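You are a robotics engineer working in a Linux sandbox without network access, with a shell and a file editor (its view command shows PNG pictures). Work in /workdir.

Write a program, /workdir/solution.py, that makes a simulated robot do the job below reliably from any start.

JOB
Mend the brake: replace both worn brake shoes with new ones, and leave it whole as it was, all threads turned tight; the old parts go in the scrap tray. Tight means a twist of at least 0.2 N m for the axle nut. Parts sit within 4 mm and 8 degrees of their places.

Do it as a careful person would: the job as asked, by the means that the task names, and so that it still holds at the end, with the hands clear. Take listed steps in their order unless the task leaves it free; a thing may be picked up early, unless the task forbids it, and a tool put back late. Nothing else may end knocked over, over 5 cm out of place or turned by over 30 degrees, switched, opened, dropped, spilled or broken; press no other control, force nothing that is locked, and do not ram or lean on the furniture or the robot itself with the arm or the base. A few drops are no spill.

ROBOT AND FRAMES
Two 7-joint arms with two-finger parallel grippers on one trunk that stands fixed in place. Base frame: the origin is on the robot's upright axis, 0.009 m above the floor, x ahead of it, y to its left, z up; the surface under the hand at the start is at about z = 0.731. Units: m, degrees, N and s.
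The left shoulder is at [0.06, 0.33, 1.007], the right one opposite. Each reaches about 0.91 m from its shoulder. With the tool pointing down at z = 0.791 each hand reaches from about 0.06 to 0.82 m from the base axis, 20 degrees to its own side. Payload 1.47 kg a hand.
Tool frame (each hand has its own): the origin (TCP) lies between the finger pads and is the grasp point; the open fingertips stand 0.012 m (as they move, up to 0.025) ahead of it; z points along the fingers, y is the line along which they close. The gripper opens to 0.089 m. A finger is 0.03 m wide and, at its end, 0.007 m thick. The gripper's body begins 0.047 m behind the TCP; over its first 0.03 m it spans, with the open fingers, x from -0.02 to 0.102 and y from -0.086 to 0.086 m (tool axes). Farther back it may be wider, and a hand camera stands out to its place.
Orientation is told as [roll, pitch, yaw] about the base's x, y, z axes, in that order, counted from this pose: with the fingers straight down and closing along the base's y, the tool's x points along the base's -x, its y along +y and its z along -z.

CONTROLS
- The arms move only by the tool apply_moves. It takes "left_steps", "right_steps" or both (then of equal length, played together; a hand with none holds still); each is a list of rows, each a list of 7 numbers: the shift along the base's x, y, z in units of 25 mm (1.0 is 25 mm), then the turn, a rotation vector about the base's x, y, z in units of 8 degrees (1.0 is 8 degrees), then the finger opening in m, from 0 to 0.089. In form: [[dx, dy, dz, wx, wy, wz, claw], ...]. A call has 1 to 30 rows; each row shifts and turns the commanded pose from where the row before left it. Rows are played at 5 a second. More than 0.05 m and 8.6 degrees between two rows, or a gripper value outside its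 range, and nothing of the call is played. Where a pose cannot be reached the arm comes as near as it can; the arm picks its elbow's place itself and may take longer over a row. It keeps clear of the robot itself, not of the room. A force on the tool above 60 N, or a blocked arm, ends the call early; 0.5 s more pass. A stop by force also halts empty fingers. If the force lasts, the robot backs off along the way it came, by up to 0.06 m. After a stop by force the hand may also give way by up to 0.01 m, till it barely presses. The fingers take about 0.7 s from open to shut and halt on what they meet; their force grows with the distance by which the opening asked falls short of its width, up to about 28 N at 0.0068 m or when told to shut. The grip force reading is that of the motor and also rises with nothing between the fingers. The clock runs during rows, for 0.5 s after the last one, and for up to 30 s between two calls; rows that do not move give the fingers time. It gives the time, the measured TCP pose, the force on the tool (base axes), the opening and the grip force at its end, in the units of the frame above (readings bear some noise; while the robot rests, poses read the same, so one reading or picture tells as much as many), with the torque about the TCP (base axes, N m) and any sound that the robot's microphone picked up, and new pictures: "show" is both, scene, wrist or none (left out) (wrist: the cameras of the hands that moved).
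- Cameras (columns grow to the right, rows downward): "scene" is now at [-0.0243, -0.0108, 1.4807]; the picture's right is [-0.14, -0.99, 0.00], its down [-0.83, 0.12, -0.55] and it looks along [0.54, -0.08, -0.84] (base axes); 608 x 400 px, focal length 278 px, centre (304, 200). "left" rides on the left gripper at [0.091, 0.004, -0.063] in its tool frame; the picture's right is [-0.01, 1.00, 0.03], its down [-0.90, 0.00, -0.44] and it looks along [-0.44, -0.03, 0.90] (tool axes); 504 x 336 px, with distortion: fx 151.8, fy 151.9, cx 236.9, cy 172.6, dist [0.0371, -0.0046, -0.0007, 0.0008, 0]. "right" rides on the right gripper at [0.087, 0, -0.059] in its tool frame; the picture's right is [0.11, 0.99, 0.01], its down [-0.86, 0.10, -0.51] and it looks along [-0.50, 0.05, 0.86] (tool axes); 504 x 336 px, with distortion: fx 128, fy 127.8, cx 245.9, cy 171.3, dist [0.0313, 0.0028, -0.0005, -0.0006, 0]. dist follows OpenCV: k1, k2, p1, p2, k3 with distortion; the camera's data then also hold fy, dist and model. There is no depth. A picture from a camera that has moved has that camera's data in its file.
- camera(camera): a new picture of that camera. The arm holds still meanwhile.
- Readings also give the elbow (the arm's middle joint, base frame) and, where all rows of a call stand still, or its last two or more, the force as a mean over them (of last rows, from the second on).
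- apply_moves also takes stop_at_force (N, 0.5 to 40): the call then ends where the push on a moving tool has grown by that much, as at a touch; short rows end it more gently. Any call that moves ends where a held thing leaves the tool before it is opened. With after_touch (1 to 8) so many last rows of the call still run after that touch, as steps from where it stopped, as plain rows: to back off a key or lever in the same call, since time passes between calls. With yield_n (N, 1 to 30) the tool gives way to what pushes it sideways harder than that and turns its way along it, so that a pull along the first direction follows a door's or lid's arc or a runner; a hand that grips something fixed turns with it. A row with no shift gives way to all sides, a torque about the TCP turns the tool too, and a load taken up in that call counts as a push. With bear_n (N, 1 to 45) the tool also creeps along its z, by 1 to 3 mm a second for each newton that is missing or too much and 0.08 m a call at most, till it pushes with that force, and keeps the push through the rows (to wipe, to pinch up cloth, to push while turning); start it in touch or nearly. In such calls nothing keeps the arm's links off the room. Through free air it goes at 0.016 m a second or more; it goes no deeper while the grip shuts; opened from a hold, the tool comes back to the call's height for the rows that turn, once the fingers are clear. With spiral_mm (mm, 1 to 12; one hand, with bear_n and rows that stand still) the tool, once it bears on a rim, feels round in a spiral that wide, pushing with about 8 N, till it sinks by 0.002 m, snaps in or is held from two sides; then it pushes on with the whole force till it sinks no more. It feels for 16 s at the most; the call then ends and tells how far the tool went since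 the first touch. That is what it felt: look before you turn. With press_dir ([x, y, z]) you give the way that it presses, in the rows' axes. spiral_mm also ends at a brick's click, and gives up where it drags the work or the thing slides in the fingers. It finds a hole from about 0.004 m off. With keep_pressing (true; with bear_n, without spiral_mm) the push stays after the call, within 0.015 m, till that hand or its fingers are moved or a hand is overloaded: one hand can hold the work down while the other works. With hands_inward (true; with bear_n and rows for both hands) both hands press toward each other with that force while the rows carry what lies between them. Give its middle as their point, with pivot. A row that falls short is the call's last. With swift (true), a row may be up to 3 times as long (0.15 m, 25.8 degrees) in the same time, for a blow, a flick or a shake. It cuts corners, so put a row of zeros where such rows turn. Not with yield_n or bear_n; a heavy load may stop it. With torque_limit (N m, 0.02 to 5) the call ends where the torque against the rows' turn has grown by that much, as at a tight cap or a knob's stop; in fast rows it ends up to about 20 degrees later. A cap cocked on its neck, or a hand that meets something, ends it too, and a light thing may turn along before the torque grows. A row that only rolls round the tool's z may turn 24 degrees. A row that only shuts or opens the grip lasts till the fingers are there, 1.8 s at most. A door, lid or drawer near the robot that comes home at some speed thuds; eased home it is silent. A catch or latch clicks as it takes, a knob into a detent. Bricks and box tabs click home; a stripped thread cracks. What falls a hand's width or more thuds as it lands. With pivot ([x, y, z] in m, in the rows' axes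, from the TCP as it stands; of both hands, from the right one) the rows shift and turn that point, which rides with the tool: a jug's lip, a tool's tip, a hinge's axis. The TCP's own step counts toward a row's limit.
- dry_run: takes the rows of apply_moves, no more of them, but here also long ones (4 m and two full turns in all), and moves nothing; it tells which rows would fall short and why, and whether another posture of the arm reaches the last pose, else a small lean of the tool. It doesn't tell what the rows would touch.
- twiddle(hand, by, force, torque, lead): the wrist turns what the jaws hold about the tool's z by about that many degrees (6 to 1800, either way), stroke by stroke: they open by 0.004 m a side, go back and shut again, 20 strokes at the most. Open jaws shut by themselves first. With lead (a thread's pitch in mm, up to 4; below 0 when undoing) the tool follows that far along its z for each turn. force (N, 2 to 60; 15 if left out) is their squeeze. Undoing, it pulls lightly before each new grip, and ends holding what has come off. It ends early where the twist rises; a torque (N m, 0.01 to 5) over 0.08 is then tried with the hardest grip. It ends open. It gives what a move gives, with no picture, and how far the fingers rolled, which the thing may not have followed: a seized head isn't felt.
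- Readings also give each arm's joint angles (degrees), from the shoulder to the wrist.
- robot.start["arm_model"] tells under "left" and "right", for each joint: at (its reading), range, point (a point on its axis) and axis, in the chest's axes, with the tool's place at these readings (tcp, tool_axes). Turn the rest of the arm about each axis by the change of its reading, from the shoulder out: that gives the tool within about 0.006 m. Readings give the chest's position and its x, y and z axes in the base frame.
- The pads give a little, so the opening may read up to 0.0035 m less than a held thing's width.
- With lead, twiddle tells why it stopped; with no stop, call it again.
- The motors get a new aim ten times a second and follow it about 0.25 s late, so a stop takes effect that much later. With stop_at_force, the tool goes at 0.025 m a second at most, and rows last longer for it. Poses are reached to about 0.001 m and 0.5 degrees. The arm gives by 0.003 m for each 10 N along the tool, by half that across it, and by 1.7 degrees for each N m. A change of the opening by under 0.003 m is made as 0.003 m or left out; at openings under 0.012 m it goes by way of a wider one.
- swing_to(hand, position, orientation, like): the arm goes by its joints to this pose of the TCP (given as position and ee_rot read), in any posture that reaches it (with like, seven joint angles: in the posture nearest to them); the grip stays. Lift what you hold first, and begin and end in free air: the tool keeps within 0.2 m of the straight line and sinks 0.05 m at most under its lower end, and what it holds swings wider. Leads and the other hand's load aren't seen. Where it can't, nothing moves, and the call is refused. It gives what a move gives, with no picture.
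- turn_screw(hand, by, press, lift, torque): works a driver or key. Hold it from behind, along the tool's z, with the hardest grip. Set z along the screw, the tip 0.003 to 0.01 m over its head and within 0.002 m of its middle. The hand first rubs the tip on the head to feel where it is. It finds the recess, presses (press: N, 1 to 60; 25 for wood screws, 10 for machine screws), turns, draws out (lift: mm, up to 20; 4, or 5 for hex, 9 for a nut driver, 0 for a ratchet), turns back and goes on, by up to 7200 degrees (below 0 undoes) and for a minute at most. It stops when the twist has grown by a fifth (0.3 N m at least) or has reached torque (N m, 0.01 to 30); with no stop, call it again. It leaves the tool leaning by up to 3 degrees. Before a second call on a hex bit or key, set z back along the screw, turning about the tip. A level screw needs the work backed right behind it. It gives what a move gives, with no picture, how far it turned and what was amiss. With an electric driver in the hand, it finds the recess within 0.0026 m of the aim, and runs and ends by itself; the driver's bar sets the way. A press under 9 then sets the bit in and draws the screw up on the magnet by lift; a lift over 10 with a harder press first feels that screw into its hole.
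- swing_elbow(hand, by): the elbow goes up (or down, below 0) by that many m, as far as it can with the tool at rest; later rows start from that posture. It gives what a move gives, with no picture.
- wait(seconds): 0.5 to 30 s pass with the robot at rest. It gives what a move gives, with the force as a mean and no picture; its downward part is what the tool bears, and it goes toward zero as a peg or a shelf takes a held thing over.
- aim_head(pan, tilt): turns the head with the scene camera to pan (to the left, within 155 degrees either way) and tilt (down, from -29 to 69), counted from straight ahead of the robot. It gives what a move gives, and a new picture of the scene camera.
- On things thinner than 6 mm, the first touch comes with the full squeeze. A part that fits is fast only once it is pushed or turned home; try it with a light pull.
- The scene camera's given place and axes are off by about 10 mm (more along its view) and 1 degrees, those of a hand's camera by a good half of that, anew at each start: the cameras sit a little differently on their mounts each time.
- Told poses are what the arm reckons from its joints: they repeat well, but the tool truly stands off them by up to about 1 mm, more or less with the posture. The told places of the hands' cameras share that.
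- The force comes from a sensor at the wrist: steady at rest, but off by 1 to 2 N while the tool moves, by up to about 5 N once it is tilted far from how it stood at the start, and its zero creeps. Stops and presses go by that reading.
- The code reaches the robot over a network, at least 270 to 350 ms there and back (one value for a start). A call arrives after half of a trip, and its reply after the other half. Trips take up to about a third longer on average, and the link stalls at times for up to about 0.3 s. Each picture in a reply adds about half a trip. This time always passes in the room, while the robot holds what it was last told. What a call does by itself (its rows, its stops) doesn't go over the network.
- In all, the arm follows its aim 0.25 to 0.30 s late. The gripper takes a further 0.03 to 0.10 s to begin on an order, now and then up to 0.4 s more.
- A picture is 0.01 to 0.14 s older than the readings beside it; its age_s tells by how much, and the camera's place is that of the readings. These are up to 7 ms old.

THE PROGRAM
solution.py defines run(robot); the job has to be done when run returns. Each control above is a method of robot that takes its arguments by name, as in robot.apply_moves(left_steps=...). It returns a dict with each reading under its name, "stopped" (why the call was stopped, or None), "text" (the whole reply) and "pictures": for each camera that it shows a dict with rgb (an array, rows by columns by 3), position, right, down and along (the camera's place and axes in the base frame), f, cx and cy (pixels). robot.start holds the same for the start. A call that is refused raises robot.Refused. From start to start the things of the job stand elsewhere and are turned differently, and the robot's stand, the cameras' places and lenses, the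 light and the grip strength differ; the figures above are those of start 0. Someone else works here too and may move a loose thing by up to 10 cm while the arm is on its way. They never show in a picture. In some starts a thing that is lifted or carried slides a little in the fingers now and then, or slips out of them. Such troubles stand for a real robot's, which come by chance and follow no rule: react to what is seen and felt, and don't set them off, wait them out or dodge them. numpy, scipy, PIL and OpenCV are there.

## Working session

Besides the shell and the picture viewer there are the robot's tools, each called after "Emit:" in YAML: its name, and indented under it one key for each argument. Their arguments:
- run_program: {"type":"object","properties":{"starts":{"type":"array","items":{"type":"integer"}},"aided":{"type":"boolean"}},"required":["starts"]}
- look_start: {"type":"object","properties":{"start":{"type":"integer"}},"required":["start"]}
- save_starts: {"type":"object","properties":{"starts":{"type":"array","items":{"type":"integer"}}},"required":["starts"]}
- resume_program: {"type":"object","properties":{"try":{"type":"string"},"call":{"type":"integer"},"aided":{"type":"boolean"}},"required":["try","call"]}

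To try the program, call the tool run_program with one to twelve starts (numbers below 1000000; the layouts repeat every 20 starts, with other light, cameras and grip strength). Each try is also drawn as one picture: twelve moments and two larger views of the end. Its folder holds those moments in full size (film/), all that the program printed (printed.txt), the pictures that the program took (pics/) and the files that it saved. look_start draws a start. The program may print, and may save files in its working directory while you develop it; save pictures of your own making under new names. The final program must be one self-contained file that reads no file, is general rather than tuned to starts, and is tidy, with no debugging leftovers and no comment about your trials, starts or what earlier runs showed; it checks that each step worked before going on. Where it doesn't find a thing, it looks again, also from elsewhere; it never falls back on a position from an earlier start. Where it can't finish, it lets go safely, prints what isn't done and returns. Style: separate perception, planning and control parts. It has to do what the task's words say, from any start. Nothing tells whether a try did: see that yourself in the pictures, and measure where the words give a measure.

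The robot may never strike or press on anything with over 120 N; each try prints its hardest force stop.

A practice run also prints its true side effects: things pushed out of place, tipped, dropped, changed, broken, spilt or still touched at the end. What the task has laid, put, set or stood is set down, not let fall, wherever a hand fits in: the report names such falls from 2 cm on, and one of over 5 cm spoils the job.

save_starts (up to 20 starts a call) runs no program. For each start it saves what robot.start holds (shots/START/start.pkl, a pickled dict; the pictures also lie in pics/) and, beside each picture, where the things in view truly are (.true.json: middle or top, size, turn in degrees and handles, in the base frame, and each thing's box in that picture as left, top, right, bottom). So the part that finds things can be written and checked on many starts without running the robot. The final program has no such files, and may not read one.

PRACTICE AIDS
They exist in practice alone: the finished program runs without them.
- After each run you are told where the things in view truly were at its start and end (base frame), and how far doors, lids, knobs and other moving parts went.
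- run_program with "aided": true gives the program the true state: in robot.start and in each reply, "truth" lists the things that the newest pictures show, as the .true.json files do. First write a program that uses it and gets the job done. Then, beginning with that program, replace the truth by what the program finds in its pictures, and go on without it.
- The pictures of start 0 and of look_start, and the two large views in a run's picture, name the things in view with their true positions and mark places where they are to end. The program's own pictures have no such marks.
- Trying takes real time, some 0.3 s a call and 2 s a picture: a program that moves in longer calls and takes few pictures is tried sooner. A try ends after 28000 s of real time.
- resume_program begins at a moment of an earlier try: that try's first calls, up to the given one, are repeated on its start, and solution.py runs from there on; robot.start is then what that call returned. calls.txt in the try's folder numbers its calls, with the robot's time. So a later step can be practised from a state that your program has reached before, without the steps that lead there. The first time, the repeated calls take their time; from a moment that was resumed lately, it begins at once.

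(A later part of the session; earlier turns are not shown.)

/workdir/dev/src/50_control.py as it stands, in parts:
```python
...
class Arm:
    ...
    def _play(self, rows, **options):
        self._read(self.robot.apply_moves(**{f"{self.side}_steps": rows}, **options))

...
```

Emit:
run_program:
  starts: [13,10,21,22,23,24,25,26,27,31,32,34]
  aided: true

```text
start 13: the program ran to its end; ended at 1204 s after 374 calls; force stops 0; side effects: none; picture: runs/028_start13/film.png
truly, at the start (base frame, m): new brake shoe middle [0.438, -0.237, 0.754], turned 64.0 degrees; new brake shoe middle [0.605, -0.101, 0.754], turned -75.0 degrees; ribbed alloy drum middle [0.538, -0.002, 0.805], turned -82.0 degrees; axle washer middle [0.538, -0.002, 0.836], turned -82.0 degrees; axle nut middle [0.538, -0.002, 0.845], turned -98.0 degrees; scrap top [0.517, 0.199, 0.746], turned -73.0 degrees; scrap tray middle [0.517, 0.199, 0.756], turned -73.0 degrees; cylinder barrel middle [0.529, -0.363, 0.785], turned -112.0 degrees
truly, at the end (base frame, m): ribbed alloy drum middle [0.538, -0.002, 0.805], turned -82.0 degrees; axle washer middle [0.537, -0.002, 0.836], turned -82.0 degrees; axle nut middle [0.538, -0.002, 0.843], turned 178.0 degrees; worn brake shoe middle [0.5, 0.247, 0.758], turned -68.0 degrees; worn brake shoe middle [0.531, 0.151, 0.758], turned 112.0 degrees; scrap top [0.517, 0.199, 0.746], turned -73.0 degrees; head washer middle [0.472, -0.513, 0.774], turned -82.0 degrees; head washer middle [0.478, -0.561, 0.774], turned -82.0 degrees; head washer middle [0.485, -0.608, 0.774], turned -82.0 degrees; dowel pin middle [0.521, -0.506, 0.767], turned -82.0 degrees; dowel pin middle [0.528, -0.554, 0.767], turned -82.0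 degrees; cylinder barrel middle [0.529, -0.363, 0.785], turned -112.0 degrees; spark plug middle [0.534, -0.602, 0.785], turned -82.0 degrees
The brake

start 10: the program ran to its end; ended at 1199 s after 384 calls; force stops 0; side effects: none; picture: runs/028_start10/film.png
truly, at the start (base frame, m): new brake shoe middle [0.676, -0.208, 0.742], turned 10.0 degrees; new brake shoe middle [0.585, -0.107, 0.742], turned -64.0 degrees; ribbed alloy drum middle [0.609, 0.016, 0.796], turned -75.0 degrees; axle washer middle [0.609, 0.016, 0.829], turned -75.0 degrees; axle nut middle [0.609, 0.016, 0.84], turned -84.0 degrees; scrap top [0.568, 0.218, 0.735], turned -73.0 degrees; scrap tray middle [0.568, 0.218, 0.745], turned -73.0 degrees; cylinder barrel middle [0.581, -0.359, 0.77], turned -108.0 degrees
truly, at the end (base frame, m): ribbed alloy drum middle [0.609, 0.016, 0.796], turned -75.0 degrees; axle washer middle [0.609, 0.016, 0.829], turned -15.0 degrees; axle nut middle [0.609, 0.016, 0.837], turned -151.0 degrees; worn brake shoe middle [0.553, 0.267, 0.747], turned -72.0 degrees; worn brake shoe middle [0.581, 0.169, 0.747], turned 104.0 degrees; scrap top [0.568, 0.218, 0.735], turned -73.0 degrees
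The brake

start 21: the program ran to its end; ended at 1714 s after 486 calls; force stops 0; side effects: none; picture: runs/028_start21/film.png
truly, at the start (base frame, m): new brake shoe middle [0.562, -0.285, 0.756], turned -84.0 degrees; new brake shoe middle [0.393, -0.12, 0.756], turned -82.0 degrees; ribbed alloy drum middle [0.508, -0.027, 0.81], turned -95.0 degrees; axle washer middle [0.508, -0.027, 0.844], turned -95.0 degrees; axle nut middle [0.508, -0.027, 0.854], turned 36.0 degrees; scrap top [0.519, 0.182, 0.748], turned -109.0 degrees; cylinder barrel middle [0.379, -0.347, 0.784], turned -92.0 degrees; scrap tray middle [0.519, 0.182, 0.759], turned -109.0 degrees; cylinder head middle [0.504, -0.462, 0.766], turned -115.0 degrees; dowel pin middle [0.376, -0.513, 0.768], turned -95.0 degrees; head washer middle [0.326, -0.509, 0.776], turned -95.0 degrees
truly, at the end (base frame, m): new brake shoe middle [0.562, -0.285, 0.756], turned -84.0 degrees; new brake shoe middle [0.393, -0.12, 0.756], turned -82.0 degrees; horseshoe return spring middle [0.382, 0.246, 0.749], turned -95.0 degrees; ribbed alloy drum middle [0.333, 0.039, 0.775], turned -95.0 degrees; axle washer middle [0.45, -0.223, 0.747], turned -96.0 degrees; worn brake shoe middle [0.504, -0.059, 0.79], turned -94.0 degrees; worn brake shoe middle [0.502, 0.134, 0.76], turned 69.0 degrees; scrap top [0.519, 0.182, 0.748], turned -109.0 degrees; head washer middle [0.326, -0.509, 0.776], turned -95.0 degrees; head washer middle [0.321, -0.557, 0.776], turned -95.0 degrees; head washer middle [0.317, -0.604, 0.776], turned -95.0 degrees; spark plug middle [0.367, -0.609, 0.787], turned -95.0 degrees; cylinder barrel middle [0.379, -0.347, 0.784], turned -92.0 degrees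; cylinder head middle [0.504, -0.462, 0.766], turned -115.0 degrees; reed valve middle [0.358, -0.705, 0.766], turned -95.0 degrees
[175 544s] SETBACK the worn right shoe slipped out of the fingers
[214 675s] SETBACK the fingers met something beside the worn right shoe
[273 930s] SETBACK the worn right shoe is not where it was
[292 994s] SETBACK the worn right shoe is not where it was
[335 1166s] SETBACK the fingers did not close on the worn right shoe
[354 1227s] SETBACK the worn right shoe is not where it was
[383 1339s] SETBACK the worn right shoe is not where it was
[415 1463s] SETBACK the fingers met something beside the worn right shoe
[437 1533s] SETBACK the worn right shoe is not where it was
[461 1610s] SETBACK the fingers did not close on the worn right shoe
Stopped: the worn right shoe could not be moved. Not done: scrap the right shoe; fit the r

start 22: the program ran to its end; ended at 1283 s after 385 calls; force stops 0; side effects: none; picture: runs/028_start22/film.png
truly, at the start (base frame, m): new brake shoe middle [0.482, -0.306, 0.752], turned -54.0 degrees; new brake shoe middle [0.454, -0.206, 0.752], turned -88.0 degrees; ribbed alloy drum middle [0.433, -0.068, 0.805], turned -90.0 degrees; axle washer middle [0.433, -0.068, 0.838], turned -90.0 degrees; axle nut middle [0.433, -0.068, 0.848], turned -51.0 degrees; scrap top [0.424, 0.139, 0.744], turned -98.0 degrees; scrap tray middle [0.424, 0.139, 0.754], turned -98.0 degrees; cylinder barrel middle [0.285, -0.468, 0.78], turned -78.0 degrees; brake leaflet middle [0.69, -0.141, 0.864], turned -100.0 degrees; cylinder head middle [0.54, -0.471, 0.762], turned -67.0 degrees
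truly, at the end (base frame, m): ribbed alloy drum middle [0.433, -0.068, 0.805], turned -90.0 degrees; axle washer middle [0.433, -0.067, 0.838], turned -59.0 degrees; axle nut middle [0.433, -0.068, 0.846], turned -137.0 degrees; worn brake shoe middle [0.432, 0.188, 0.756], turned -100.0 degrees; worn brake shoe middle [0.42, 0.089, 0.756], turned -102.0 degrees; scrap top [0.424, 0.139, 0.744], turned -98.0 degrees; cylinder barrel middle [0.285, -0.468, 0.78], turned -78.0 degrees; head washer middle [0.297, -0.565, 0.772], turned -90.0 degrees; head washer middle [0.297, -0.613, 0.772], turned -90.0 degrees; head washer middle [0.297, -0.661, 0.772], turned -90.0 degrees; spark plug middle [0.347, -0.661, 0.783], turned -90.0 degrees; cylinder head middle [0.54, -0.471, 0.762], turned -67.0 degrees; reed valve middle [0.347, -0.757, 0.762], turned -90.0 degrees
truly, parts that move: light switch rocker turns from -7 (shut) to 7 (open) degrees: 7 at the start, 7 to 7 on the way, 7 at the end
The brake

start 23: the program ran to its end; ended at 1413 s after 443 calls; force stops 0; side effects: none; picture: runs/028_start23/film.png
truly, at the start (base frame, m): new brake shoe middle [0.406, -0.155, 0.759], turned -119.0 degrees; new brake shoe middle [0.471, -0.047, 0.759], turned -70.0 degrees; ribbed alloy drum middle [0.546, 0.099, 0.812], turned -89.0 degrees; axle washer middle [0.546, 0.099, 0.845], turned -89.0 degrees; axle nut middle [0.546, 0.099, 0.854], turned 44.0 degrees; scrap top [0.52, 0.312, 0.751], turned -100.0 degrees; scrap tray middle [0.52, 0.312, 0.761], turned -100.0 degrees; cylinder barrel middle [0.446, -0.278, 0.788], turned -64.0 degrees
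truly, at the end (base frame, m): ribbed alloy drum middle [0.546, 0.099, 0.812], turned -88.0 degrees; axle washer middle [0.546, 0.098, 0.845], turned -60.0 degrees; axle nut middle [0.546, 0.099, 0.852], turned -154.0 degrees; worn brake shoe middle [0.523, 0.273, 0.763], turned -105.0 degrees; worn brake shoe middle [0.527, 0.351, 0.763], turned 75.0 degrees; scrap top [0.52, 0.312, 0.751], turned -100.0 degrees; head washer middle [0.416, -0.496, 0.779], turned -89.0 degrees; head washer middle [0.415, -0.448, 0.779], turned -89.0 degrees; head washer middle [0.415, -0.4, 0.779], turned -89.0 degrees; spark plug middle [0.466, -0.495, 0.79], turned -89.0 degrees; dowel pin middle [0.465, -0.447, 0.771], turned -89.0 degrees; dowel pin middle [0.465, -0.399, 0.771], turned -89.0 degrees; reed valve middle [0.467, -0.591, 0.769], turned -89.0 degrees; cylinder barrel middle [0.446, -0.278, 0.788], turned -64.0 degrees; scrap tray middle [0.52, 0.312, 0.761], turned -100.0 degrees
[185 592s] SETBACK the worn right shoe does not come free
[209 665s] SETBACK the worn right shoe does not come free
The brake

start 24: the program ran to its end; ended at 265 s after 77 calls; force stops 0; side effects: none; picture: runs/028_start24/film.png
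truly, at the start (base frame, m): new brake shoe middle [0.457, -0.208, 0.752], turned 76.0 degrees; new brake shoe middle [0.603, -0.104, 0.752], turned -65.0 degrees; ribbed alloy drum middle [0.576, 0.042, 0.807], turned -94.0 degrees; axle washer middle [0.576, 0.042, 0.84], turned -94.0 degrees; axle nut middle [0.576, 0.042, 0.852], turned -80.0 degrees; scrap top [0.587, 0.241, 0.745], turned -91.0 degrees; cylinder barrel middle [0.454, -0.335, 0.783], turned -94.0 degrees; head washer middle [0.406, -0.444, 0.772], turned -94.0 degrees; cylinder head middle [0.652, -0.319, 0.763], turned -135.0 degrees; dowel pin middle [0.456, -0.448, 0.765], turned -94.0 degrees; scrap tray middle [0.587, 0.241, 0.756], turned -91.0 degrees; head washer middle [0.403, -0.492, 0.772], turned -94.0 degrees; dowel pin middle [0.452, -0.496, 0.765], turned -94.0 degrees
truly, at the end (base frame, m): new brake shoe middle [0.457, -0.208, 0.752], turned 76.0 degrees; new brake shoe middle [0.603, -0.104, 0.752], turned -65.0 degrees; ribbed alloy drum middle [0.576, 0.042, 0.807], turned -94.0 degrees; axle washer middle [0.576, 0.042, 0.84], turned -94.0 degrees; axle nut middle [0.576, 0.042, 0.852], turned -80.0 degrees; scrap top [0.587, 0.241, 0.745], turned -91.0 degrees; head washer middle [0.403, -0.492, 0.772], turned -94.0 degrees; head washer middle [0.399, -0.54, 0.772], turned -94.0 degrees; head washer middle [0.406, -0.444, 0.772], turned -94.0 degrees; spark plug middle [0.449, -0.544, 0.783], turned -94.0 degrees; dowel pin middle [0.452, -0.496, 0.765], turned -94.0 degrees; dowel pin middle [0.456, -0.448, 0.765], turned -94.0 degrees; cylinder barrel middle [0.454, -0.335, 0.783], turned -94.0 degrees; reed valve middle [0.443, -0.639, 0.763], turned -94.0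 degrees
[44 88s] SETBACK the bench top is not to be seen
[58 142s] SETBACK the bench top is not to be seen
[69 190s] SETBACK the bench top is not to be seen
[76 232s] SETBACK the bench top is not to be seen
Stopped: the bench top is not to be seen. Not done: find the brake, the new shoes and the

start 25: the program ran to its end; ended at 182 s after 71 calls; force stops 0; side effects: none; picture: runs/028_start25/film.png
truly, at the start (base frame, m): new brake shoe middle [0.481, -0.27, 0.745], turned 139.0 degrees; new brake shoe middle [0.462, -0.156, 0.745], turned -95.0 degrees; ribbed alloy drum middle [0.48, -0.046, 0.796], turned -99.0 degrees; axle washer middle [0.48, -0.046, 0.827], turned -99.0 degrees; axle nut middle [0.48, -0.046, 0.836], turned -124.0 degrees; scrap top [0.498, 0.154, 0.737], turned -107.0 degrees; scrap tray middle [0.498, 0.154, 0.747], turned -107.0 degrees; cylinder barrel middle [0.358, -0.43, 0.772], turned -64.0 degrees
truly, at the end (base frame, m): new brake shoe middle [0.481, -0.27, 0.745], turned 139.0 degrees; new brake shoe middle [0.462, -0.156, 0.745], turned -95.0 degrees; ribbed alloy drum middle [0.48, -0.046, 0.796], turned -99.0 degrees; axle washer middle [0.48, -0.046, 0.827], turned -99.0 degrees; axle nut middle [0.48, -0.046, 0.836], turned -124.0 degrees; scrap top [0.498, 0.154, 0.737], turned -107.0 degrees; head washer middle [0.271, -0.517, 0.765], turned -99.0 degrees; cylinder barrel middle [0.358, -0.43, 0.772], turned -64.0 degrees; head washer middle [0.264, -0.564, 0.765], turned -99.0 degrees; spark plug middle [0.306, -0.619, 0.776], turned -99.0 degrees; head washer middle [0.257, -0.612, 0.765], turned -99.0 degrees; cylinder head middle [0.502, -0.444, 0.756], turned -85.0 degrees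; reed valve middle [0.292, -0.714, 0.756], turned -99.0 degrees
[63 172s] SETBACK the scrap tray is not to be seen
[65 174s] SETBACK the scrap tray is not to be seen
[67 176s] SETBACK the scrap tray is not to be seen
[69 178s] SETBACK the scrap tray is not to be seen
Stopped: the scrap tray is not to be seen. Not done: take off the nut; take off the washer

start 26: the program ran to its end; ended at 1200 s after 357 calls; force stops 0; side effects: none; picture: runs/028_start26/film.png
truly, at the start (base frame, m): new brake shoe middle [0.547, -0.081, 0.761], turned 25.0 degrees; new brake shoe middle [0.429, 0.016, 0.761], turned -69.0 degrees; ribbed alloy drum middle [0.498, 0.147, 0.814], turned -79.0 degrees; axle washer middle [0.498, 0.147, 0.846], turned -79.0 degrees; axle nut middle [0.498, 0.147, 0.856], turned 37.0 degrees; scrap top [0.468, 0.346, 0.753], turned -94.0 degrees; scrap tray middle [0.468, 0.346, 0.763], turned -94.0 degrees; cylinder barrel middle [0.472, -0.208, 0.788], turned -62.0 degrees
truly, at the end (base frame, m): ribbed alloy drum middle [0.498, 0.148, 0.814], turned -85.0 degrees; axle washer middle [0.498, 0.147, 0.846], turned -85.0 degrees; axle nut middle [0.498, 0.147, 0.854], turned -30.0 degrees; worn brake shoe middle [0.47, 0.401, 0.765], turned -90.0 degrees; worn brake shoe middle [0.463, 0.295, 0.765], turned 89.0 degrees; scrap top [0.468, 0.346, 0.753], turned -94.0 degrees; head washer middle [0.481, -0.461, 0.781], turned -79.0 degrees; head washer middle [0.472, -0.414, 0.781], turned -79.0 degrees; spark plug middle [0.53, -0.451, 0.792], turned -79.0 degrees; scrap tray middle [0.468, 0.346, 0.763], turned -94.0 degrees; reed valve middle [0.549, -0.545, 0.771], turned -79.0 degrees
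The brake

start 27: the program ran to its end; ended at 1027 s after 333 calls; force stops 0; side effects: none; picture: runs/028_start27/film.png
truly, at the start (base frame, m): new brake shoe middle [0.592, -0.2, 0.743], turned -106.0 degrees; new brake shoe middle [0.467, -0.095, 0.743], turned -89.0 degrees; ribbed alloy drum middle [0.564, 0.056, 0.796], turned -103.0 degrees; axle washer middle [0.564, 0.056, 0.829], turned -103.0 degrees; axle nut middle [0.564, 0.056, 0.84], turned 119.0 degrees; scrap top [0.586, 0.255, 0.735], turned -91.0 degrees; cylinder barrel middle [0.372, -0.247, 0.769], turned -56.0 degrees; scrap tray middle [0.586, 0.255, 0.746], turned -91.0 degrees
truly, at the end (base frame, m): ribbed alloy drum middle [0.564, 0.057, 0.796], turned -101.0 degrees; axle washer middle [0.564, 0.056, 0.829], turned -73.0 degrees; axle nut middle [0.564, 0.056, 0.837], turned -174.0 degrees; worn brake shoe middle [0.595, 0.214, 0.747], turned -84.0 degrees; worn brake shoe middle [0.586, 0.293, 0.747], turned 93.0 degrees; scrap top [0.586, 0.255, 0.735], turned -91.0 degrees; head washer middle [0.302, -0.493, 0.763], turned -103.0 degrees; spark plug middle [0.351, -0.504, 0.774], turned -103.0 degrees; head washer middle [0.312, -0.446, 0.763], turned -103.0 degrees; head washer middle [0.323, -0.4, 0.763], turned -103.0 degrees; reed valve middle [0.33, -0.598, 0.753], turned -103.0 degrees; cylinder barrel middle [0.372, -0.247, 0.769], turned -56.0 degrees; cylinder head middle [0.536, -0.383, 0.753], turned -97.0 degrees
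The brake

start 31: the program ran to its end; ended at 498 s after 127 calls; force stops 0; side effects: none; picture: runs/028_start31/film.png
truly, at the start (base frame, m): new brake shoe middle [0.514, -0.4, 0.761], turned 108.0 degrees; new brake shoe middle [0.441, -0.276, 0.761], turned -74.0 degrees; ribbed alloy drum middle [0.512, -0.137, 0.815], turned -102.0 degrees; axle washer middle [0.512, -0.137, 0.848], turned -102.0 degrees; axle nut middle [0.512, -0.137, 0.858], turned -146.0 degrees; scrap top [0.567, 0.062, 0.753], turned -103.0 degrees; cylinder barrel middle [0.309, -0.497, 0.788], turned -117.0 degrees; cylinder head middle [0.535, -0.517, 0.771], turned -55.0 degrees; scrap tray middle [0.567, 0.062, 0.763], turned -103.0 degrees; head washer middle [0.277, -0.596, 0.78], turned -102.0 degrees; dowel pin middle [0.326, -0.606, 0.773], turned -102.0 degrees; head washer middle [0.267, -0.643, 0.78], turned -102.0 degrees; dowel pin middle [0.316, -0.653, 0.773], turned -102.0 degrees
truly, at the end (base frame, m): new brake shoe middle [0.514, -0.4, 0.761], turned 108.0 degrees; new brake shoe middle [0.441, -0.276, 0.761], turned -74.0 degrees; ribbed alloy drum middle [0.512, -0.137, 0.815], turned -102.0 degrees; axle washer middle [0.512, -0.138, 0.848], turned -102.0 degrees; axle nut middle [0.379, -0.037, 0.754], turned -146.0 degrees; scrap top [0.567, 0.062, 0.753], turned -103.0 degrees; cylinder barrel middle [0.309, -0.497, 0.788], turned -117.0 degrees; head washer middle [0.277, -0.596, 0.78], turned -102.0 degrees; head washer middle [0.267, -0.643, 0.78], turned -102.0 degrees; head washer middle [0.257, -0.69, 0.78], turned -102.0 degrees; spark plug middle [0.306, -0.7, 0.792], turned -102.0 degrees; cylinder head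 middle [0.535, -0.517, 0.771], turned -55.0 degrees; reed valve middle [0.287, -0.794, 0.771], turned -102.0 degrees
[98 426s] SETBACK the washer slipped out of the fingers
Stopped: no hand has the reach and the room to move the washer. Not done: take off the was

start 32: the program ran to its end; ended at 1538 s after 461 calls; force stops 0; side effects: none; picture: runs/028_start32/film.png
truly, at the start (base frame, m): new brake shoe middle [0.527, -0.206, 0.742], turned -107.0 degrees; new brake shoe middle [0.505, -0.109, 0.742], turned -81.0 degrees; ribbed alloy drum middle [0.449, 0.025, 0.794], turned -87.0 degrees; axle washer middle [0.449, 0.025, 0.826], turned -87.0 degrees; axle nut middle [0.449, 0.025, 0.837], turned -82.0 degrees; scrap top [0.434, 0.235, 0.735], turned -78.0 degrees; scrap tray middle [0.434, 0.235, 0.746], turned -78.0 degrees; cylinder barrel middle [0.356, -0.363, 0.769], turned -76.0 degrees; cylinder head middle [0.581, -0.333, 0.753], turned -62.0 degrees; brake leaflet middle [0.729, 0.036, 0.866], turned -74.0 degrees; dowel pin middle [0.391, -0.476, 0.755], turned -87.0 degrees; head washer middle [0.341, -0.479, 0.762], turned -87.0 degrees
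truly, at the end (base frame, m): ribbed alloy drum middle [0.449, 0.025, 0.794], turned 4.0 degrees; axle washer middle [0.449, 0.024, 0.826], turned -57.0 degrees; axle nut middle [0.449, 0.025, 0.834], turned -136.0 degrees; worn brake shoe middle [0.446, 0.177, 0.746], turned 100.0 degrees; worn brake shoe middle [0.425, 0.285, 0.746], turned 108.0 degrees; scrap top [0.434, 0.235, 0.735], turned -78.0 degrees; head washer middle [0.341, -0.479, 0.762], turned -87.0 degrees; head washer middle [0.344, -0.527, 0.762], turned -87.0 degrees; head washer middle [0.347, -0.575, 0.762], turned -87.0 degrees; spark plug middle [0.397, -0.572, 0.773], turned -87.0 degrees; cylinder barrel middle [0.356, -0.363, 0.769], turned -76.0 degrees; reed valve middle [0.402, -0.668, 0.753], turned -87.0 degrees
truly, parts that move: light switch rocker turns from -7 (shut) to 7 (open) degrees: 7 at the start, 7 to 7 on the way, 7 at the end
[177 577s] SETBACK the worn right shoe does not come free
[209 699s] SETBACK the fingers met something beside the worn right shoe
[351 1086s] SETBACK the drum is not where it was
The brake

start 34: the program ran to its end; ended at 1371 s after 408 calls; force stops 0; side effects: none; picture: runs/028_start34/film.png
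truly, at the start (base frame, m): new brake shoe middle [0.48, -0.248, 0.754], turned -90.0 degrees; new brake shoe middle [0.425, -0.14, 0.754], turned -68.0 degrees; ribbed alloy drum middle [0.452, 0.007, 0.809], turned -89.0 degrees; axle washer middle [0.452, 0.007, 0.842], turned -89.0 degrees; axle nut middle [0.452, 0.007, 0.852], turned -3.0 degrees; scrap top [0.441, 0.219, 0.746], turned -92.0 degrees; scrap tray middle [0.441, 0.219, 0.756], turned -92.0 degrees; cylinder barrel middle [0.328, -0.385, 0.782], turned -85.0 degrees; cylinder head middle [0.484, -0.404, 0.764], turned -104.0 degrees; brake leaflet middle [0.761, 0.072, 0.885], turned -94.0 degrees; dowel pin middle [0.373, -0.492, 0.766], turned -89.0 degrees; head washer middle [0.323, -0.492, 0.774], turned -89.0 degrees
truly, at the end (base frame, m): ribbed alloy drum middle [0.452, 0.006, 0.809], turned -89.0 degrees; axle washer middle [0.452, 0.006, 0.842], turned -59.0 degrees; axle nut middle [0.452, 0.007, 0.85], turned 53.0 degrees; worn brake shoe middle [0.439, 0.258, 0.758], turned 91.0 degrees; worn brake shoe middle [0.44, 0.169, 0.758], turned 92.0 degrees; scrap top [0.441, 0.219, 0.746], turned -92.0 degrees; head washer middle [0.323, -0.492, 0.774], turned -89.0 degrees; head washer middle [0.324, -0.54, 0.774], turned -89.0 degrees; cylinder barrel middle [0.328, -0.385, 0.782], turned -85.0 degrees; head washer middle [0.325, -0.588, 0.774], turned -89.0 degrees; spark plug middle [0.375, -0.588, 0.785], turned -89.0 degrees; reed valve middle [0.377, -0.684, 0.764], turned -89.0 degrees; cylinder head middle [0.484, -0.404, 0.764], turned -104.0 degrees
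[179 598s] SETBACK the worn right shoe slipped out of the fingers
[202 668s] SETBACK the fingers met something beside the worn right shoe
The brake
```

```bash
cd /workdir/runs && for x in "21 171 176" "23 181 187" "32 173 178" "34 175 180"; do set -- $x; echo "== $1"; awk -v a=$2 -v b=$3 '$1>=a && $1<=b' 028_start$1/moves.txt | sed 's/|.*joints allow.*\]//; s/apply_moves//' | cut -c1-250; done; echo; grep -A60 "scrapping == worn right" 028_start21/trace.txt | grep -v "missing\|PRINT" | head -32 | cut -c1-200; tail -6 028_start31/trace.txt | cut -c1-220
```

```text
== 21
171 pick_up/move/_play  l rows 1 aim [480.1 -84.6 845.7] pos [479.5 -84.3 845.6] rot [0.2, 34.9, 177.2] J [ 51  22  -2 117 -59  28  96] F [-0.4, 2.3, 1.0] w 0.0168 
172 feel/move/_play  l rows 10 aim [496.2 -85.4 822.8] pos [496.2 -84.9 821.9] rot [0.1, 34.9, 177.6] J [ 50  26  -4 114 -61  26  98] F [-0.1, 2.4, 1.4] w 0.0168 
173 pick_up/move/_play  l rows 1 aim [496.2 -85.4 823.7] pos [496.4 -84.9 823.1] rot [0.1, 34.9, 177.6] J [ 50  26  -4 114 -61  26  98] F [-0.2, 2.5, 0.9] w 0.0168 
174 take/grip/_play  l rows 2 aim [496.2 -85.4 823.7] pos [497.1 -85.9 823.1] rot [0.4, 35.0, 177.3] J [ 50  26  -4 114 -61  25  98] F [2.0, 0.5, 1.2] w 0.0072 
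175 feel/move/_play  l rows 10 aim [496.2 -85.4 873.4] pos [496.1 -85.6 857. ] rot [0.2, 34.9, 177.6] J [ 49  22  -2 115 -56  28  93] F [-0.6, 1.7, 0.9] w 0.0  stopped in row 7 (left hand): the held thing left the tool; the commanded pose is now the 
176 release/grip/_play  l rows 2 aim [496.1 -85.6 857. ] pos [496.2 -85.5 856.9] rot [0.1, 34.9, 177.6] J [ 49  22  -2 115 -56  29  92] F [-0.4, 2.1, 1.1] w 0.0168 
== 23
181 feel/move/_play  l rows 10 aim [528.3  44.4 825.4] pos [528.5  44.6 825.7] rot [-0.2, 34.8, 168.8] J [ 33  18  -5 128 -82   8  96] F [-1.1, 1.0, 0.4] w 0.0173 
182 take/grip/_play  l rows 2 aim [528.3  44.4 825.4] pos [528.4  43.  826.4] rot [0.1, 35.0, 168.8] J [ 33  18  -5 128 -82   8  97] F [-0.7, -1.8, 2.1] w 0.0068 
183 feel/move/_play  l rows 10 aim [528.3  44.4 873.4] pos [528.6  44.2 835. ] rot [0.0, 34.9, 168.7] J [ 32  16  -5 128 -78   8  92] F [-0.1, -0.5, -1.3] w 0.0068  stopped in row 6 (left hand): the force on the tool changed by as much as was asked; 
184 feel/move/_play  l rows 8 aim [528.3  44.4 873.4] pos [528.4  43.9 836.5] rot [0.0, 35.0, 169.0] J [ 32  16  -5 128 -78   9  92] F [-1.1, 0.9, -0.8] w 0.0065  stopped in row 5 (left hand): the force on the tool changed by as much as was asked; th
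185 feel/move/_play  l rows 8 aim [528.3  44.4 873.4] pos [528.4  44.1 836.3] rot [-0.1, 34.5, 169.1] J [ 32  16  -4 129 -76   9  91] F [-1.4, 0.3, -0.4] w 0.0065  stopped in row 5 (left hand): the force on the tool changed by as much as was asked; t
186 release/grip/_play  l rows 2 aim [528.4  44.1 836.3] pos [528.1  44.5 837.1] rot [-0.2, 35.0, 169.1] J [ 32  16  -5 129 -78   9  92] F [-1.0, 1.0, 0.7] w 0.0167 
187 release/move/_play  l rows 3 aim [511.7  47.3 861. ] pos [511.7  48.1 861.1] rot [-0.2, 35.0, 169.5] J [ 32  10  -3 133 -71  11  87] F [-1.1, 1.1, 0.8] w 0.0167 
== 32
173 feel/move/_play  l rows 10 aim [444.3 -29.4 806.7] pos [444.  -29.  806.5] rot [-0.3, 35.0, -176.9] J [ 49  18  -1 128 -70  28 114] F [0.3, 0.3, 0.5] w 0.0168 
174 take/grip/_play  l rows 2 aim [444.3 -29.4 806.7] pos [444.2 -30.3 807.1] rot [0.2, 35.0, -177.1] J [ 49  18  -1 128 -71  28 114] F [1.4, -2.4, 0.5] w 0.007 
175 feel/move/_play  l rows 11 aim [444.3 -29.4 859.9] pos [445.  -30.5 816.2] rot [0.4, 34.9, -177.4] J [ 48  17   0 128 -69  28 112] F [2.0, -2.5, -0.2] w 0.0062  stopped in row 6 (left hand): the force on the tool changed by as much as was asked; 
176 feel/move/_play  l rows 9 aim [444.3 -29.4 859.9] pos [444.3 -30.2 817.6] rot [0.1, 35.0, -176.9] J [ 48  17   0 128 -68  29 112] F [0.8, -1.6, -0.6] w 0.0062  stopped in row 4 (left hand): the force on the tool changed by as much as was asked; t
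177 feel/move/_play  l rows 9 aim [444.3 -29.4 859.9] pos [444.  -29.7 817.8] rot [0.2, 34.8, -177.4] J [ 48  17   0 128 -69  28 111] F [1.1, -1.7, -1.4] w 0.0062  stopped in row 4 (left hand): the force on the tool changed by as much as was asked; t
178 release/grip/_play  l rows 2 aim [444.  -29.7 817.8] pos [443.8 -28.6 818. ] rot [-0.4, 34.8, -177.2] J [ 48  17   0 128 -68  29 111] F [0.2, 0.5, 0.6] w 0.0168 
== 34
175 pick_up/move/_play  l rows 1 aim [429.2 -50.9 844.3] pos [428.5 -51.5 844.6] rot [-0.3, 35.0, -179.2] J [ 53  14  -1 128 -62  31 106] F [0.4, -0.8, -0.3] w 0.0171 
176 feel/move/_play  l rows 10 aim [445.3 -50.5 821.3] pos [445.2 -50.9 821.8] rot [-0.3, 35.0, -179.1] J [ 52  18  -2 125 -66  29 108] F [0.5, -0.5, -0.1] w 0.0171 
177 pick_up/move/_play  l rows 1 aim [445.3 -50.5 820.9] pos [444.9 -50.8 821.1] rot [-0.3, 35.0, -179.1] J [ 52  18  -2 125 -66  29 108] F [0.5, -0.5, -0.3] w 0.0171 
178 take/grip/_play  l rows 2 aim [445.3 -50.5 820.9] pos [445.4 -52.3 821.1] rot [0.2, 35.1, -178.7] J [ 52  19  -2 125 -66  28 109] F [2.4, -2.4, -0.5] w 0.0073 
179 feel/move/_play  l rows 12 aim [445.3 -50.5 877.4] pos [445.  -51.3 859.7] rot [0.1, 35.1, -178.5] J [ 51  13   0 126 -60  32 102] F [0.8, -0.5, -0.5] w 0.0  stopped in row 9 (left hand): the held thing left the tool; the commanded pose is now th
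180 release/grip/_play  l rows 2 aim [445.  -51.3 859.7] pos [444.9 -51.  860. ] rot [0.0, 35.0, -178.5] J [ 51  13   0 126 -59  32 102] F [0.3, -0.5, -0.4] w 0.0168 

[165 526s] scrapping == worn right shoe left cost 1.4  [518.5 207.  794.4] (0.8s)
[168 530s] confirm worn right shoe True ag [0.46] moved [-0.2 -0.2 -0. ] [-0.   0.   0.4] err [0.7 0.2 0.9] yaw -95/-95.0 tilt 0/0 (0.1s)
[170 535s] confirm worn right shoe True ag [0.46] moved [ 0.  -2.1 -0. ] [0.  0.  2.1] err [ 0.8 -1.9  0.9] yaw -93/-95.0 tilt 0/0 (0.2s)
[175 544s]    apply_moves l STOP the held thing left the tool [496.1 -85.6 857. ] [-0.6, 1.7, 0.9] 0.0 
[175 544s] SETBACK the worn right shoe slipped out of the fingers
[193 574s] locate worn right shoe True ag [0.49, 0.49] moved [-144.9   98.4  -21.2] [  32.3  -25.  -100.6] err [-139.2  -34.8   42.5] yaw 160/69.0 tilt 35/180 (37.1s)
[206 624s] locate worn right shoe True ag [0.3, 0.31] moved [-38.4 102.5 -40.2] [145.2 -13.2 -91.5] err [-177.9   67.2    1.9] yaw -36/69.0 tilt 81/180 (34.7s)
[206 624s] scrapping == worn right shoe left cost 4.6 STOPOVER [ 344.3 -212.2  777.1] (1.4s)
[209 662s] confirm worn right shoe True ag [0.5] moved [-0.1 -0.1 -0. ] [ 0.1 -0.5  0.1] err [-178.    67.1    1.9] yaw -37/69.0 tilt 81/180 (0.1s)
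[211 669s] confirm worn right shoe True ag [0.22] moved [ 0.  -0.3 -0.1] [0.5 0.7 0.6] err [-178.    66.8    1.8] yaw -36/69.0 tilt 80/180 (0.1s)
[213 673s]    apply_moves l STOP touch [325.8 189.3 775.8] [-2.2, -0.9, 0.2] 0.0216 
[214 675s]    apply_moves l STOP touch [325.9 189.5 775.8] [-1.9, -0.5, 1.4] 0.0216 
[214 675s] SETBACK the fingers met something beside the worn right shoe
[228 695s] locate worn right shoe True ag [0.27, 0.28] moved [ 1.5 50.1  3. ] [11.3 -8.4 -2. ] err [-176.5  117.     4.8] yaw -89/69.0 tilt 88/180 (33.0s)
[238 744s] locate worn right shoe False ag [0.21, 0.25] moved [0. 0. 0.] [0. 0. 0.] err [-176.5  117.     4.8] yaw -89/69.0 tilt 88/180 (30.5s)
[248 792s] locate worn right shoe False ag [0.28, 0.35] moved [0. 0. 0.] [0. 0. 0.] err [-176.5  117.     4.8] yaw -89/69.0 tilt 88/180 (31.9s)
[258 840s] locate worn right shoe True ag [0.31, 0.41] moved [ -6.2 -78.5  -0.9] [-8.3  1.3  0.3] err [-182.7   38.4    3.9] yaw -80/69.0 tilt 87/180 (33.5s)
[268 888s] locate worn right shoe True ag [0.3, 0.3] moved [ 4.5 52.5  3.1] [ 1.1  0.3 -0. ] err [-178.2   91.     7. ] yaw -79/69.0 tilt 87/180 (33.7s)
[268 888s] scrapping == worn right shoe left cost 5.0 STOPOVER [ 351.  -212.3  777.2] (1.2s)
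[271 923s] confirm worn right shoe True ag [0.29] moved [ 0.3 -0.4  0.6] [ 0.1 -0.7  1. ] err [-177.9   90.5    7.7] yaw -81/69.0 tilt 87/180 (0.1s)
[273 930s] confirm worn right shoe False ag [0.13] moved [0. 0. 0.] [0. 0. 0.] err [-177.9   90.5    7.7] yaw -81/69.0 tilt 87/180 (0.1s)
[273 930s] SETBACK the worn right shoe is not where it was
[287 953s] locate worn right shoe True ag [0.27, 0.27] moved [ 4.  36.1 -4.3] [-16.4   3.5   0.5] err [-173.9  126.6    3.4] yaw 47/69.0 tilt 85/180 (33.2s)
[287 953s] scrapping == worn right shoe left cost 6.0 STOPOVER [ 329.6 -215.9  777.1] (1.3s)
[290 988s] confirm worn right shoe True ag [0.3] moved [ 0.4  0.1 -0.2] [-0.2  0.8 -0.7] err [-173.5  126.7    3.2] yaw 43/69.0 tilt 84/180 (0.1s)
[292 994s] confirm worn right shoe False ag [0.13] moved [0. 0. 0.] [0. 0. 0.] err [-173.5  126.7    3.2] yaw 43/69.0 tilt 84/180 (0.2s)
[292 994s] SETBACK the worn right shoe is not where it was
[306 1017s] locate worn right shoe False ag [0.19, 0.19] moved [0. 0. 0.] [0. 0. 0.] err [-173.5  126.7    3.2] yaw 43/69.0 tilt 84/180 (30.1s)
[316 1066s] locate worn right shoe True ag [0.31, 0.33] moved [ -9.  -87.6   1.8] [15.3 -4.5 -0.8] err [-182.6   39.1    5. ] yaw -81/69.0 tilt 88/180 (34.4s)
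[326 1114s] locate worn right shoe True ag [0.3, 0.3] moved [ 4.5 52.8  1.5] [1.4 0.7 0. ] err [-178.1   91.9    6.5] yaw -78/69.0 tilt 87/180 (34.6s)
[326 1114s] scrapping == worn right shoe left cost 5.1 STOPOVER [ 350.9 -212.1  777.2] (1.2s)
[329 1152s] confirm worn right shoe True ag [0.46] moved [1.2 0.  0. ] [-0.1  0.5  0. ] err [-176.8   92.     6.5] yaw -76/69.0 tilt 86/180 (0.1s)
[98 426s] SETBACK the washer slipped out of the fingers
[98 426s] PRINT Trying again: the washer slipped out of the fingers.
[115 455s] locate washer True ag [0.41, 0.41] moved [ 114.   -98.4 -108.2] [ -58.3 -108.6  125.7] err [114.  -97.9 -82. ] yaw 144/-102.0 tilt 89/0 (8.6s)
[125 484s] locate washer True ag [0.45, 0.46] moved [ 9.2 56.9  3. ] [-16.3  -6.1  93.1] err [123.1 -40.9 -79. ] yaw -164/-102.0 tilt 73/0 (8.0s)
[125 484s] parking == drum left cost 1.7  [ 329.9 -180.5  809.3] (0.5s)
[125 484s] PRINT Stopped: no hand has the reach and the room to move the washer. Not done: take off the washer; take off the drum; take off the spring; scrap the left shoe; scrap the right shoe; fit the right shoe; fit t
```

```bash
cd /workdir/runs && for s in 23 32 34; do grep -A26 "scrapping == worn right" 028_start$s/trace.txt | grep -v "missing\|PRINT\|touch" | sed '/fitting/,$d' | cut -c1-190 | sed 's/worn right shoe//'; echo; done; for s in 13 10 21 22 23 26 27 32 34; do grep -B1 -A1 "take/grip" 028_start$s/moves.txt | grep -B1 -A1 "take/grip.*w 0.00[67]" | grep -v "^--" | sed 's/.*pos \(\[[^]]*\]\).* F \(.*\) |.*/\1 \2/' | tr '\n' ' '; echo; done
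```

```text
[174 569s] scrapping ==  left cost 1.5  [488.  244.8 796.4] (0.8s)
[177 575s] confirm  True ag [0.5] moved [ 0.4 -1.  -0. ] [-0.  -0.   0.4] err [ 1.7 -0.4  1.4] yaw -89/-89.0 tilt 0/0 (0.1s)
[179 580s] confirm  True ag [0.48] moved [-0.1 -0.3  0. ] [-0.  -0.   0.1] err [ 1.6 -0.6  1.4] yaw -89/-89.0 tilt 0/0 (0.1s)
[185 592s] SETBACK the  does not come free
[199 615s] locate  True ag [0.39, 0.39] moved [ -3.2 -61.  -10.8] [  0.7  -0.3 172.5] err [-2.5 -0.4  1.5] yaw 84/-88.0 tilt 0/0 (34.7s)
[199 615s] scrapping ==  left cost 1.6  [512.  235.8 796.4] (0.9s)
[202 650s] confirm  True ag [0.46] moved [-1.  1.  0.] [-0.  -0.  -1.5] err [-3.5  0.6  1.5] yaw 82/-88.0 tilt 0/0 (0.1s)
[204 655s] confirm  True ag [0.46] moved [ 0. -0.  0.] [-0.  -0.   0.1] err [-3.5  0.6  1.5] yaw 82/-88.0 tilt 0/0 (0.1s)
[209 665s] SETBACK the  does not come free
[223 689s] locate  True ag [0.44, 0.44] moved [ -3.2 -59.6  -7. ] [   0.     0.  -169.9] err [ 1.9 -1.   1.4] yaw -88/-89.0 tilt 0/0 (41.3s)
[223 689s] scrapping ==  left cost 1.5  [510.5 247.1 796.4] (0.9s)
[226 723s] confirm  True ag [0.49] moved [-0.3  0.6 -0. ] [-0.   0.   0.5] err [ 1.7 -0.3  1.4] yaw -88/-89.0 tilt 0/0 (0.1s)
[228 728s] confirm  True ag [0.47] moved [ 0.1  0.1 -0. ] [-0.   0.  -0.4] err [ 1.7 -0.2  1.4] yaw -88/-89.0 tilt 0/0 (0.1s)
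[236 753s] follow  None ag [0.51, 0.56] moved [-1.8  0.5  0. ] [ 2.5 -0.7  4.1] err [ 1.1 -1.2 -0.1] yaw -99/-101.0 tilt 3/2 (1.0s)
[243 764s] confirm  True ag [0.53] moved [0.7 0.8 0. ] [0.  0.  0.7] err [ 1.1 -2.1  0.3] yaw -102/-105.0 tilt 0/0 (0.2s)

[165 553s] scrapping ==  left cost 1.5  [445.1 160.9 779.2] (0.9s)
[169 560s] confirm  True ag [0.48] moved [ 0.5  1.2 -0. ] [ 0.   0.  -0.2] err [0.6 2.7 0.7] yaw -87/-87.0 tilt 0/0 (0.1s)
[171 565s] confirm  True ag [0.44] moved [-0.3 -0.7 -0. ] [-0.  0.  0.] err [0.3 1.9 0.7] yaw -87/-87.0 tilt 0/0 (0.1s)
[177 577s] SETBACK the  does not come free
[191 600s] locate  True ag [0.41, 0.43] moved [-134.7 -227.1   -9.3] [ 28.1 -31.9 -74.2] err [-136.8 -166.6    1.1] yaw -162/-86.0 tilt 39/0 (36.7s)
[201 649s] locate  True ag [0.41, 0.42] moved [127.7 173.8  -7.9] [  41.1   24.4 -118.5] err [  16.1 -284.3   21.2] yaw 71/108.0 tilt 0/180 (32.3s)
[201 649s] scrapping ==  left cost 1.6  [412.7 198.9 779.2] (1.5s)
[204 688s] confirm  True ag [0.38] moved [-1.5 -3.6  0. ] [ 0.  -0.   0.5] err [-10.4   3.   -6.8] yaw 71/-86.0 tilt 0/0 (0.1s)
[206 693s] confirm  True ag [0.37] moved [-1.8  0.3  0. ] [-0.  0.  2.] err [-12.2   3.4  -6.8] yaw 73/-86.0 tilt 0/0 (0.2s)
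[209 699s] SETBACK the fingers met something beside the 
[223 719s] locate  True ag [0.4, 0.41] moved [-133.3 -185.7    2.1] [-28.9 -35.4  79.5] err [-145.6 -181.9   -4.6] yaw 149/-86.0 tilt 42/0 (31.6s)
[233 768s] locate  True ag [0.4, 0.42] moved [182.9 157.8  40.6] [-41.1  26.3 104. ] err [  21.6 -291.7   28.6] yaw -94/108.0 tilt 0/180 (31.5s)
[233 768s] scrapping ==  left cost 1.3  [434.7 200.6 779.2] (0.8s)
[236 807s] confirm  True ag [0.42] moved [ 0.   2.5 -0. ] [-0.  -0.   0.5] err [-3.4  1.9  0.6] yaw -93/-86.0 tilt 0/0 (0.1s)
[238 812s] confirm  True ag [0.4] moved [ 0.5 -0.4 -0. ] [ 0. -0.  1.] err [-2.9  1.5  0.6] yaw -92/-86.0 tilt 0/0 (0.2s)
[247 839s] follow  None ag [0.47, 0.53] moved [-4.4 -0.7 -0.1] [-0.6  1.1  0.6] err [-0.6  0.4  3. ] yaw 102/102.0 tilt 1/5 (1.1s)
[254 850s] confirm  True ag [0.47] moved [-1.9  0.6  0. ] [-0.   0.  -2.5] err [-1.   1.2  0.1] yaw 99/100.0 tilt 0/0 (0.2s)

[169 577s] scrapping ==  left cost 1.4  [434.8 243.1 792.4] (0.8s)
[172 582s] confirm  True ag [0.43] moved [0.3 0.5 0. ] [-0.   0.   0.3] err [0.5 1.7 1.2] yaw -89/-89.0 tilt 0/0 (0.1s)
[174 588s] confirm  True ag [0.42] moved [ 0.5 -0.9 -0. ] [-0.   0.   0.1] err [1.1 0.8 1.2] yaw -89/-89.0 tilt 0/0 (0.2s)
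[179 598s]    apply_moves l STOP the held thing left the tool [445.  -51.3 859.7] [0.8, -0.5, -0.5] 0.0 
[179 598s] SETBACK the  slipped out of the fingers
[193 621s] locate  True ag [0.46, 0.46] moved [ -0.1 -60.8 -41.1] [ -6.   -3.5 175.1] err [-0.3  1.5 -2.8] yaw 87/-88.0 tilt 5/0 (37.6s)
[193 621s] scrapping ==  left cost 1.4  [433.2 233.7 792.4] (0.9s)
[196 655s] confirm  True ag [0.42] moved [-0.3  0.2 -0. ] [-0.1 -0.1  1.3] err [-0.7  1.7 -2.8] yaw 88/-88.0 tilt 5/0 (0.1s)
[198 660s] confirm  True ag [0.38] moved [-0.5 -0.2 -0. ] [ 0.1  0.  -1.1] err [-1.2  1.5 -2.8] yaw 87/-88.0 tilt 5/0 (0.1s)
[202 668s] SETBACK the fingers met something beside the 
[216 692s] locate  True ag [0.45, 0.45] moved [-1.4 -1.8  3.9] [-2.1  4.  -3.1] err [-3.6  0.7  1.1] yaw 84/-87.0 tilt 0/0 (34.9s)
[216 692s] scrapping ==  right cost 1.6  [437.  286.5 792.4] (0.8s)
[222 734s] confirm  True ag [0.42] moved [0.2 0.5 0. ] [-0.  -0.   1.4] err [-3.4  1.2  1.1] yaw 85/-87.0 tilt 0/0 (0.1s)
[224 739s] confirm  True ag [0.44] moved [-0.2  0.1  0. ] [ 0.   0.  -0.6] err [-3.6  1.3  1.1] yaw 85/-87.0 tilt 0/0 (0.1s)
[232 769s] follow  None ag [0.37, 0.42] moved [-2.2 -0.   0.6] [-3.   2.6 -2.2] err [ 3.2 -0.6  0.3] yaw -98/89.0 tilt 4/2 (1.0s)
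[239 781s] confirm  True ag [0.44] moved [-2. -1. -0.] [ 0.  -0.   0.3] err [0.6 0.8 1.1] yaw -96/91.0 tilt 0/0 (0.2s)

[523.6  49.  817.5] [-0.1, 1.5, 0.3] w 0.0167 [524.   50.9 817.4] [-0.2, 4.3, 0.9] w 0.0067 [523.2  49.2 863.5] [0.0, 1.3, -0.4] w 0.0067 [537.9 -56.2 818.6] [0.1, 1.0, 0.2] w 0.0167 [537.9 -56.9 819. ] [0.7, -1.1, 0.2] w 0.0067 [537.9 -56.6 869.5] [-0.2, 0.9, -0.6] w 0.0065 
[588.   67.5 809.3] [0.3, 0.0, -0.2] w 0.0168 [587.8  68.9 809.3] [-0.3, 2.2, 0.3] w 0.0067 [587.5  67.8 857.9] [0.3, 0.2, -1.6] w 0.0067 [616.5 -41.6 808.3] [0.4, -0.4, 0.1] w 0.0173 [616.7 -42.  808.8] [1.4, -2.2, -0.4] w 0.0067 [616.3 -41.6 862.7] [0.2, 0.0, -1.4] w 0.0067 
[507.5  31.1 822.5] [-0.3, 2.1, 1.0] w 0.0168 [507.8  32.  822.1] [0.8, 4.6, 1.3] w 0.0069 [507.1  31.5 867.3] [-0.6, 1.9, -0.1] w 0.0069 [496.4 -84.9 823.1] [-0.2, 2.5, 0.9] w 0.0168 [497.1 -85.9 823.1] [2.0, 0.5, 1.2] w 0.0072 [496.1 -85.6 857. ] [-0.6, 1.7, 0.9] w 0.0 
[440.9 -13.  817.7] [-0.9, -0.1, -0.9] w 0.0172 [441.4 -10.6 817.2] [-1.9, 3.7, -0.1] w 0.0066 [441.  -11.9 861.2] [-1.3, -0.5, -1.7] w 0.0066 [ 425.4 -123.4  817.7] [0.6, 0.3, 0.5] w 0.0168 [ 426.1 -124.5  818. ] [1.9, -2.2, 0.6] w 0.007 [ 425.  -123.3  871.7] [0.4, 0.2, -0.2] w 0.0066 
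[537.7 153.6 825. ] [-1.0, 1.0, 0.1] w 0.0167 [539.  155.1 825. ] [0.5, 3.2, 0.9] w 0.0068 [537.9 153.9 874.5] [-1.0, 0.9, -0.8] w 0.0068 [528.5  44.6 825.7] [-1.1, 1.0, 0.4] w 0.0173 [528.4  43.  826.4] [-0.7, -1.8, 2.1] w 0.0068 [528.6  44.2 835. ] [-0.1, -0.5, -1.3] w 0.0068 [531.1  42.7 825.9] [-1.2, 0.6, 1.0] w 0.0164 [530.9  41.8 826.1] [-1.2, -0.7, 1.5] w 0.0068 [531.3  42.8 832.4] [-0.5, -1.1, -1.7] w 0.0068 [540.2  40.9 824.9] [-0.7, 1.2, 0.9] w 0.0167 [540.5  39.8 825.2] [0.5, -1.1, 1.4] w 0.0068 [540.5  42.1 873.6] [-0.6, 1.5, -1.3] w 0.0068 
[480.7 200.6 826.5] [-0.5, 0.2, -0.3] w 0.0166 [481.2 202.1 826.2] [0.5, 2.6, 0.2] w 0.0067 [480.7 200.5 868.5] [-0.4, 0.1, -1.0] w 0.0067 [501.6  92.1 826.3] [-0.5, -0.1, -0.2] w 0.0166 [502.4  90.5 826.8] [1.9, -2.1, -0.4] w 0.0067 [501.8  92.1 878.2] [-0.3, 0.1, -1.1] w 0.0067 
[570.4 112.3 809.2] [-1.0, 0.2, 0.4] w 0.0168 [570.8 113.3 809.2] [0.8, 2.0, 0.6] w 0.0067 [569.8 112.8 857.8] [-1.0, 0.1, -0.5] w 0.0067 [544.5   3.2 808.7] [-0.9, 0.0, 0.5] w 0.0168 [544.4   1.6 809.2] [-0.8, -2.6, 0.4] w 0.0072 [544.8   3.3 862.8] [-1.0, -0.2, -0.4] w 0.0067 
[438.6  80.1 806.3] [0.2, 0.1, 0.4] w 0.016 [439.   80.4 807.6] [1.4, 2.0, 1.2] w 0.0066 [437.9  80.2 849. ] [0.5, 0.0, -0.3] w 0.0062 [444.  -29.  806.5] [0.3, 0.3, 0.5] w 0.0168 [444.2 -30.3 807.1] [1.4, -2.4, 0.5] w 0.007 [445.  -30.5 816.2] [2.0, -2.5, -0.2] w 0.0062 [452.9 -28.9 807.1] [-0.7, 0.1, 0.7] w 0.0168 [452.5 -30.4 807.3] [-0.9, -2.7, 0.8] w 0.0066 [453. -29. 854.] [-0.9, 0.0, -0.1] w 0.0062 
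[443.4  63.3 821.3] [0.6, -1.1, 0.0] w 0.0171 [444.5  65.1 821.3] [-0.1, 1.9, 0.5] w 0.0073 [443.2  63.8 867.5] [0.8, -1.0, -1.1] w 0.0066 [444.9 -50.8 821.1] [0.5, -0.5, -0.3] w 0.0171 [445.4 -52.3 821.1] [2.4, -2.4, -0.5] w 0.0073 [445.  -51.3 859.7] [0.8, -0.5, -0.5] w 0.0 [453.7 -52.5 821.9] [0.3, 0.0, -1.3] w 0.0171 [452.7 -52.1 822.1] [-2.3, 0.5, -0.6] w 0.0073 [453.5 -53.  868.5] [0.0, 0.4, -2.4] w 0.0066 
```

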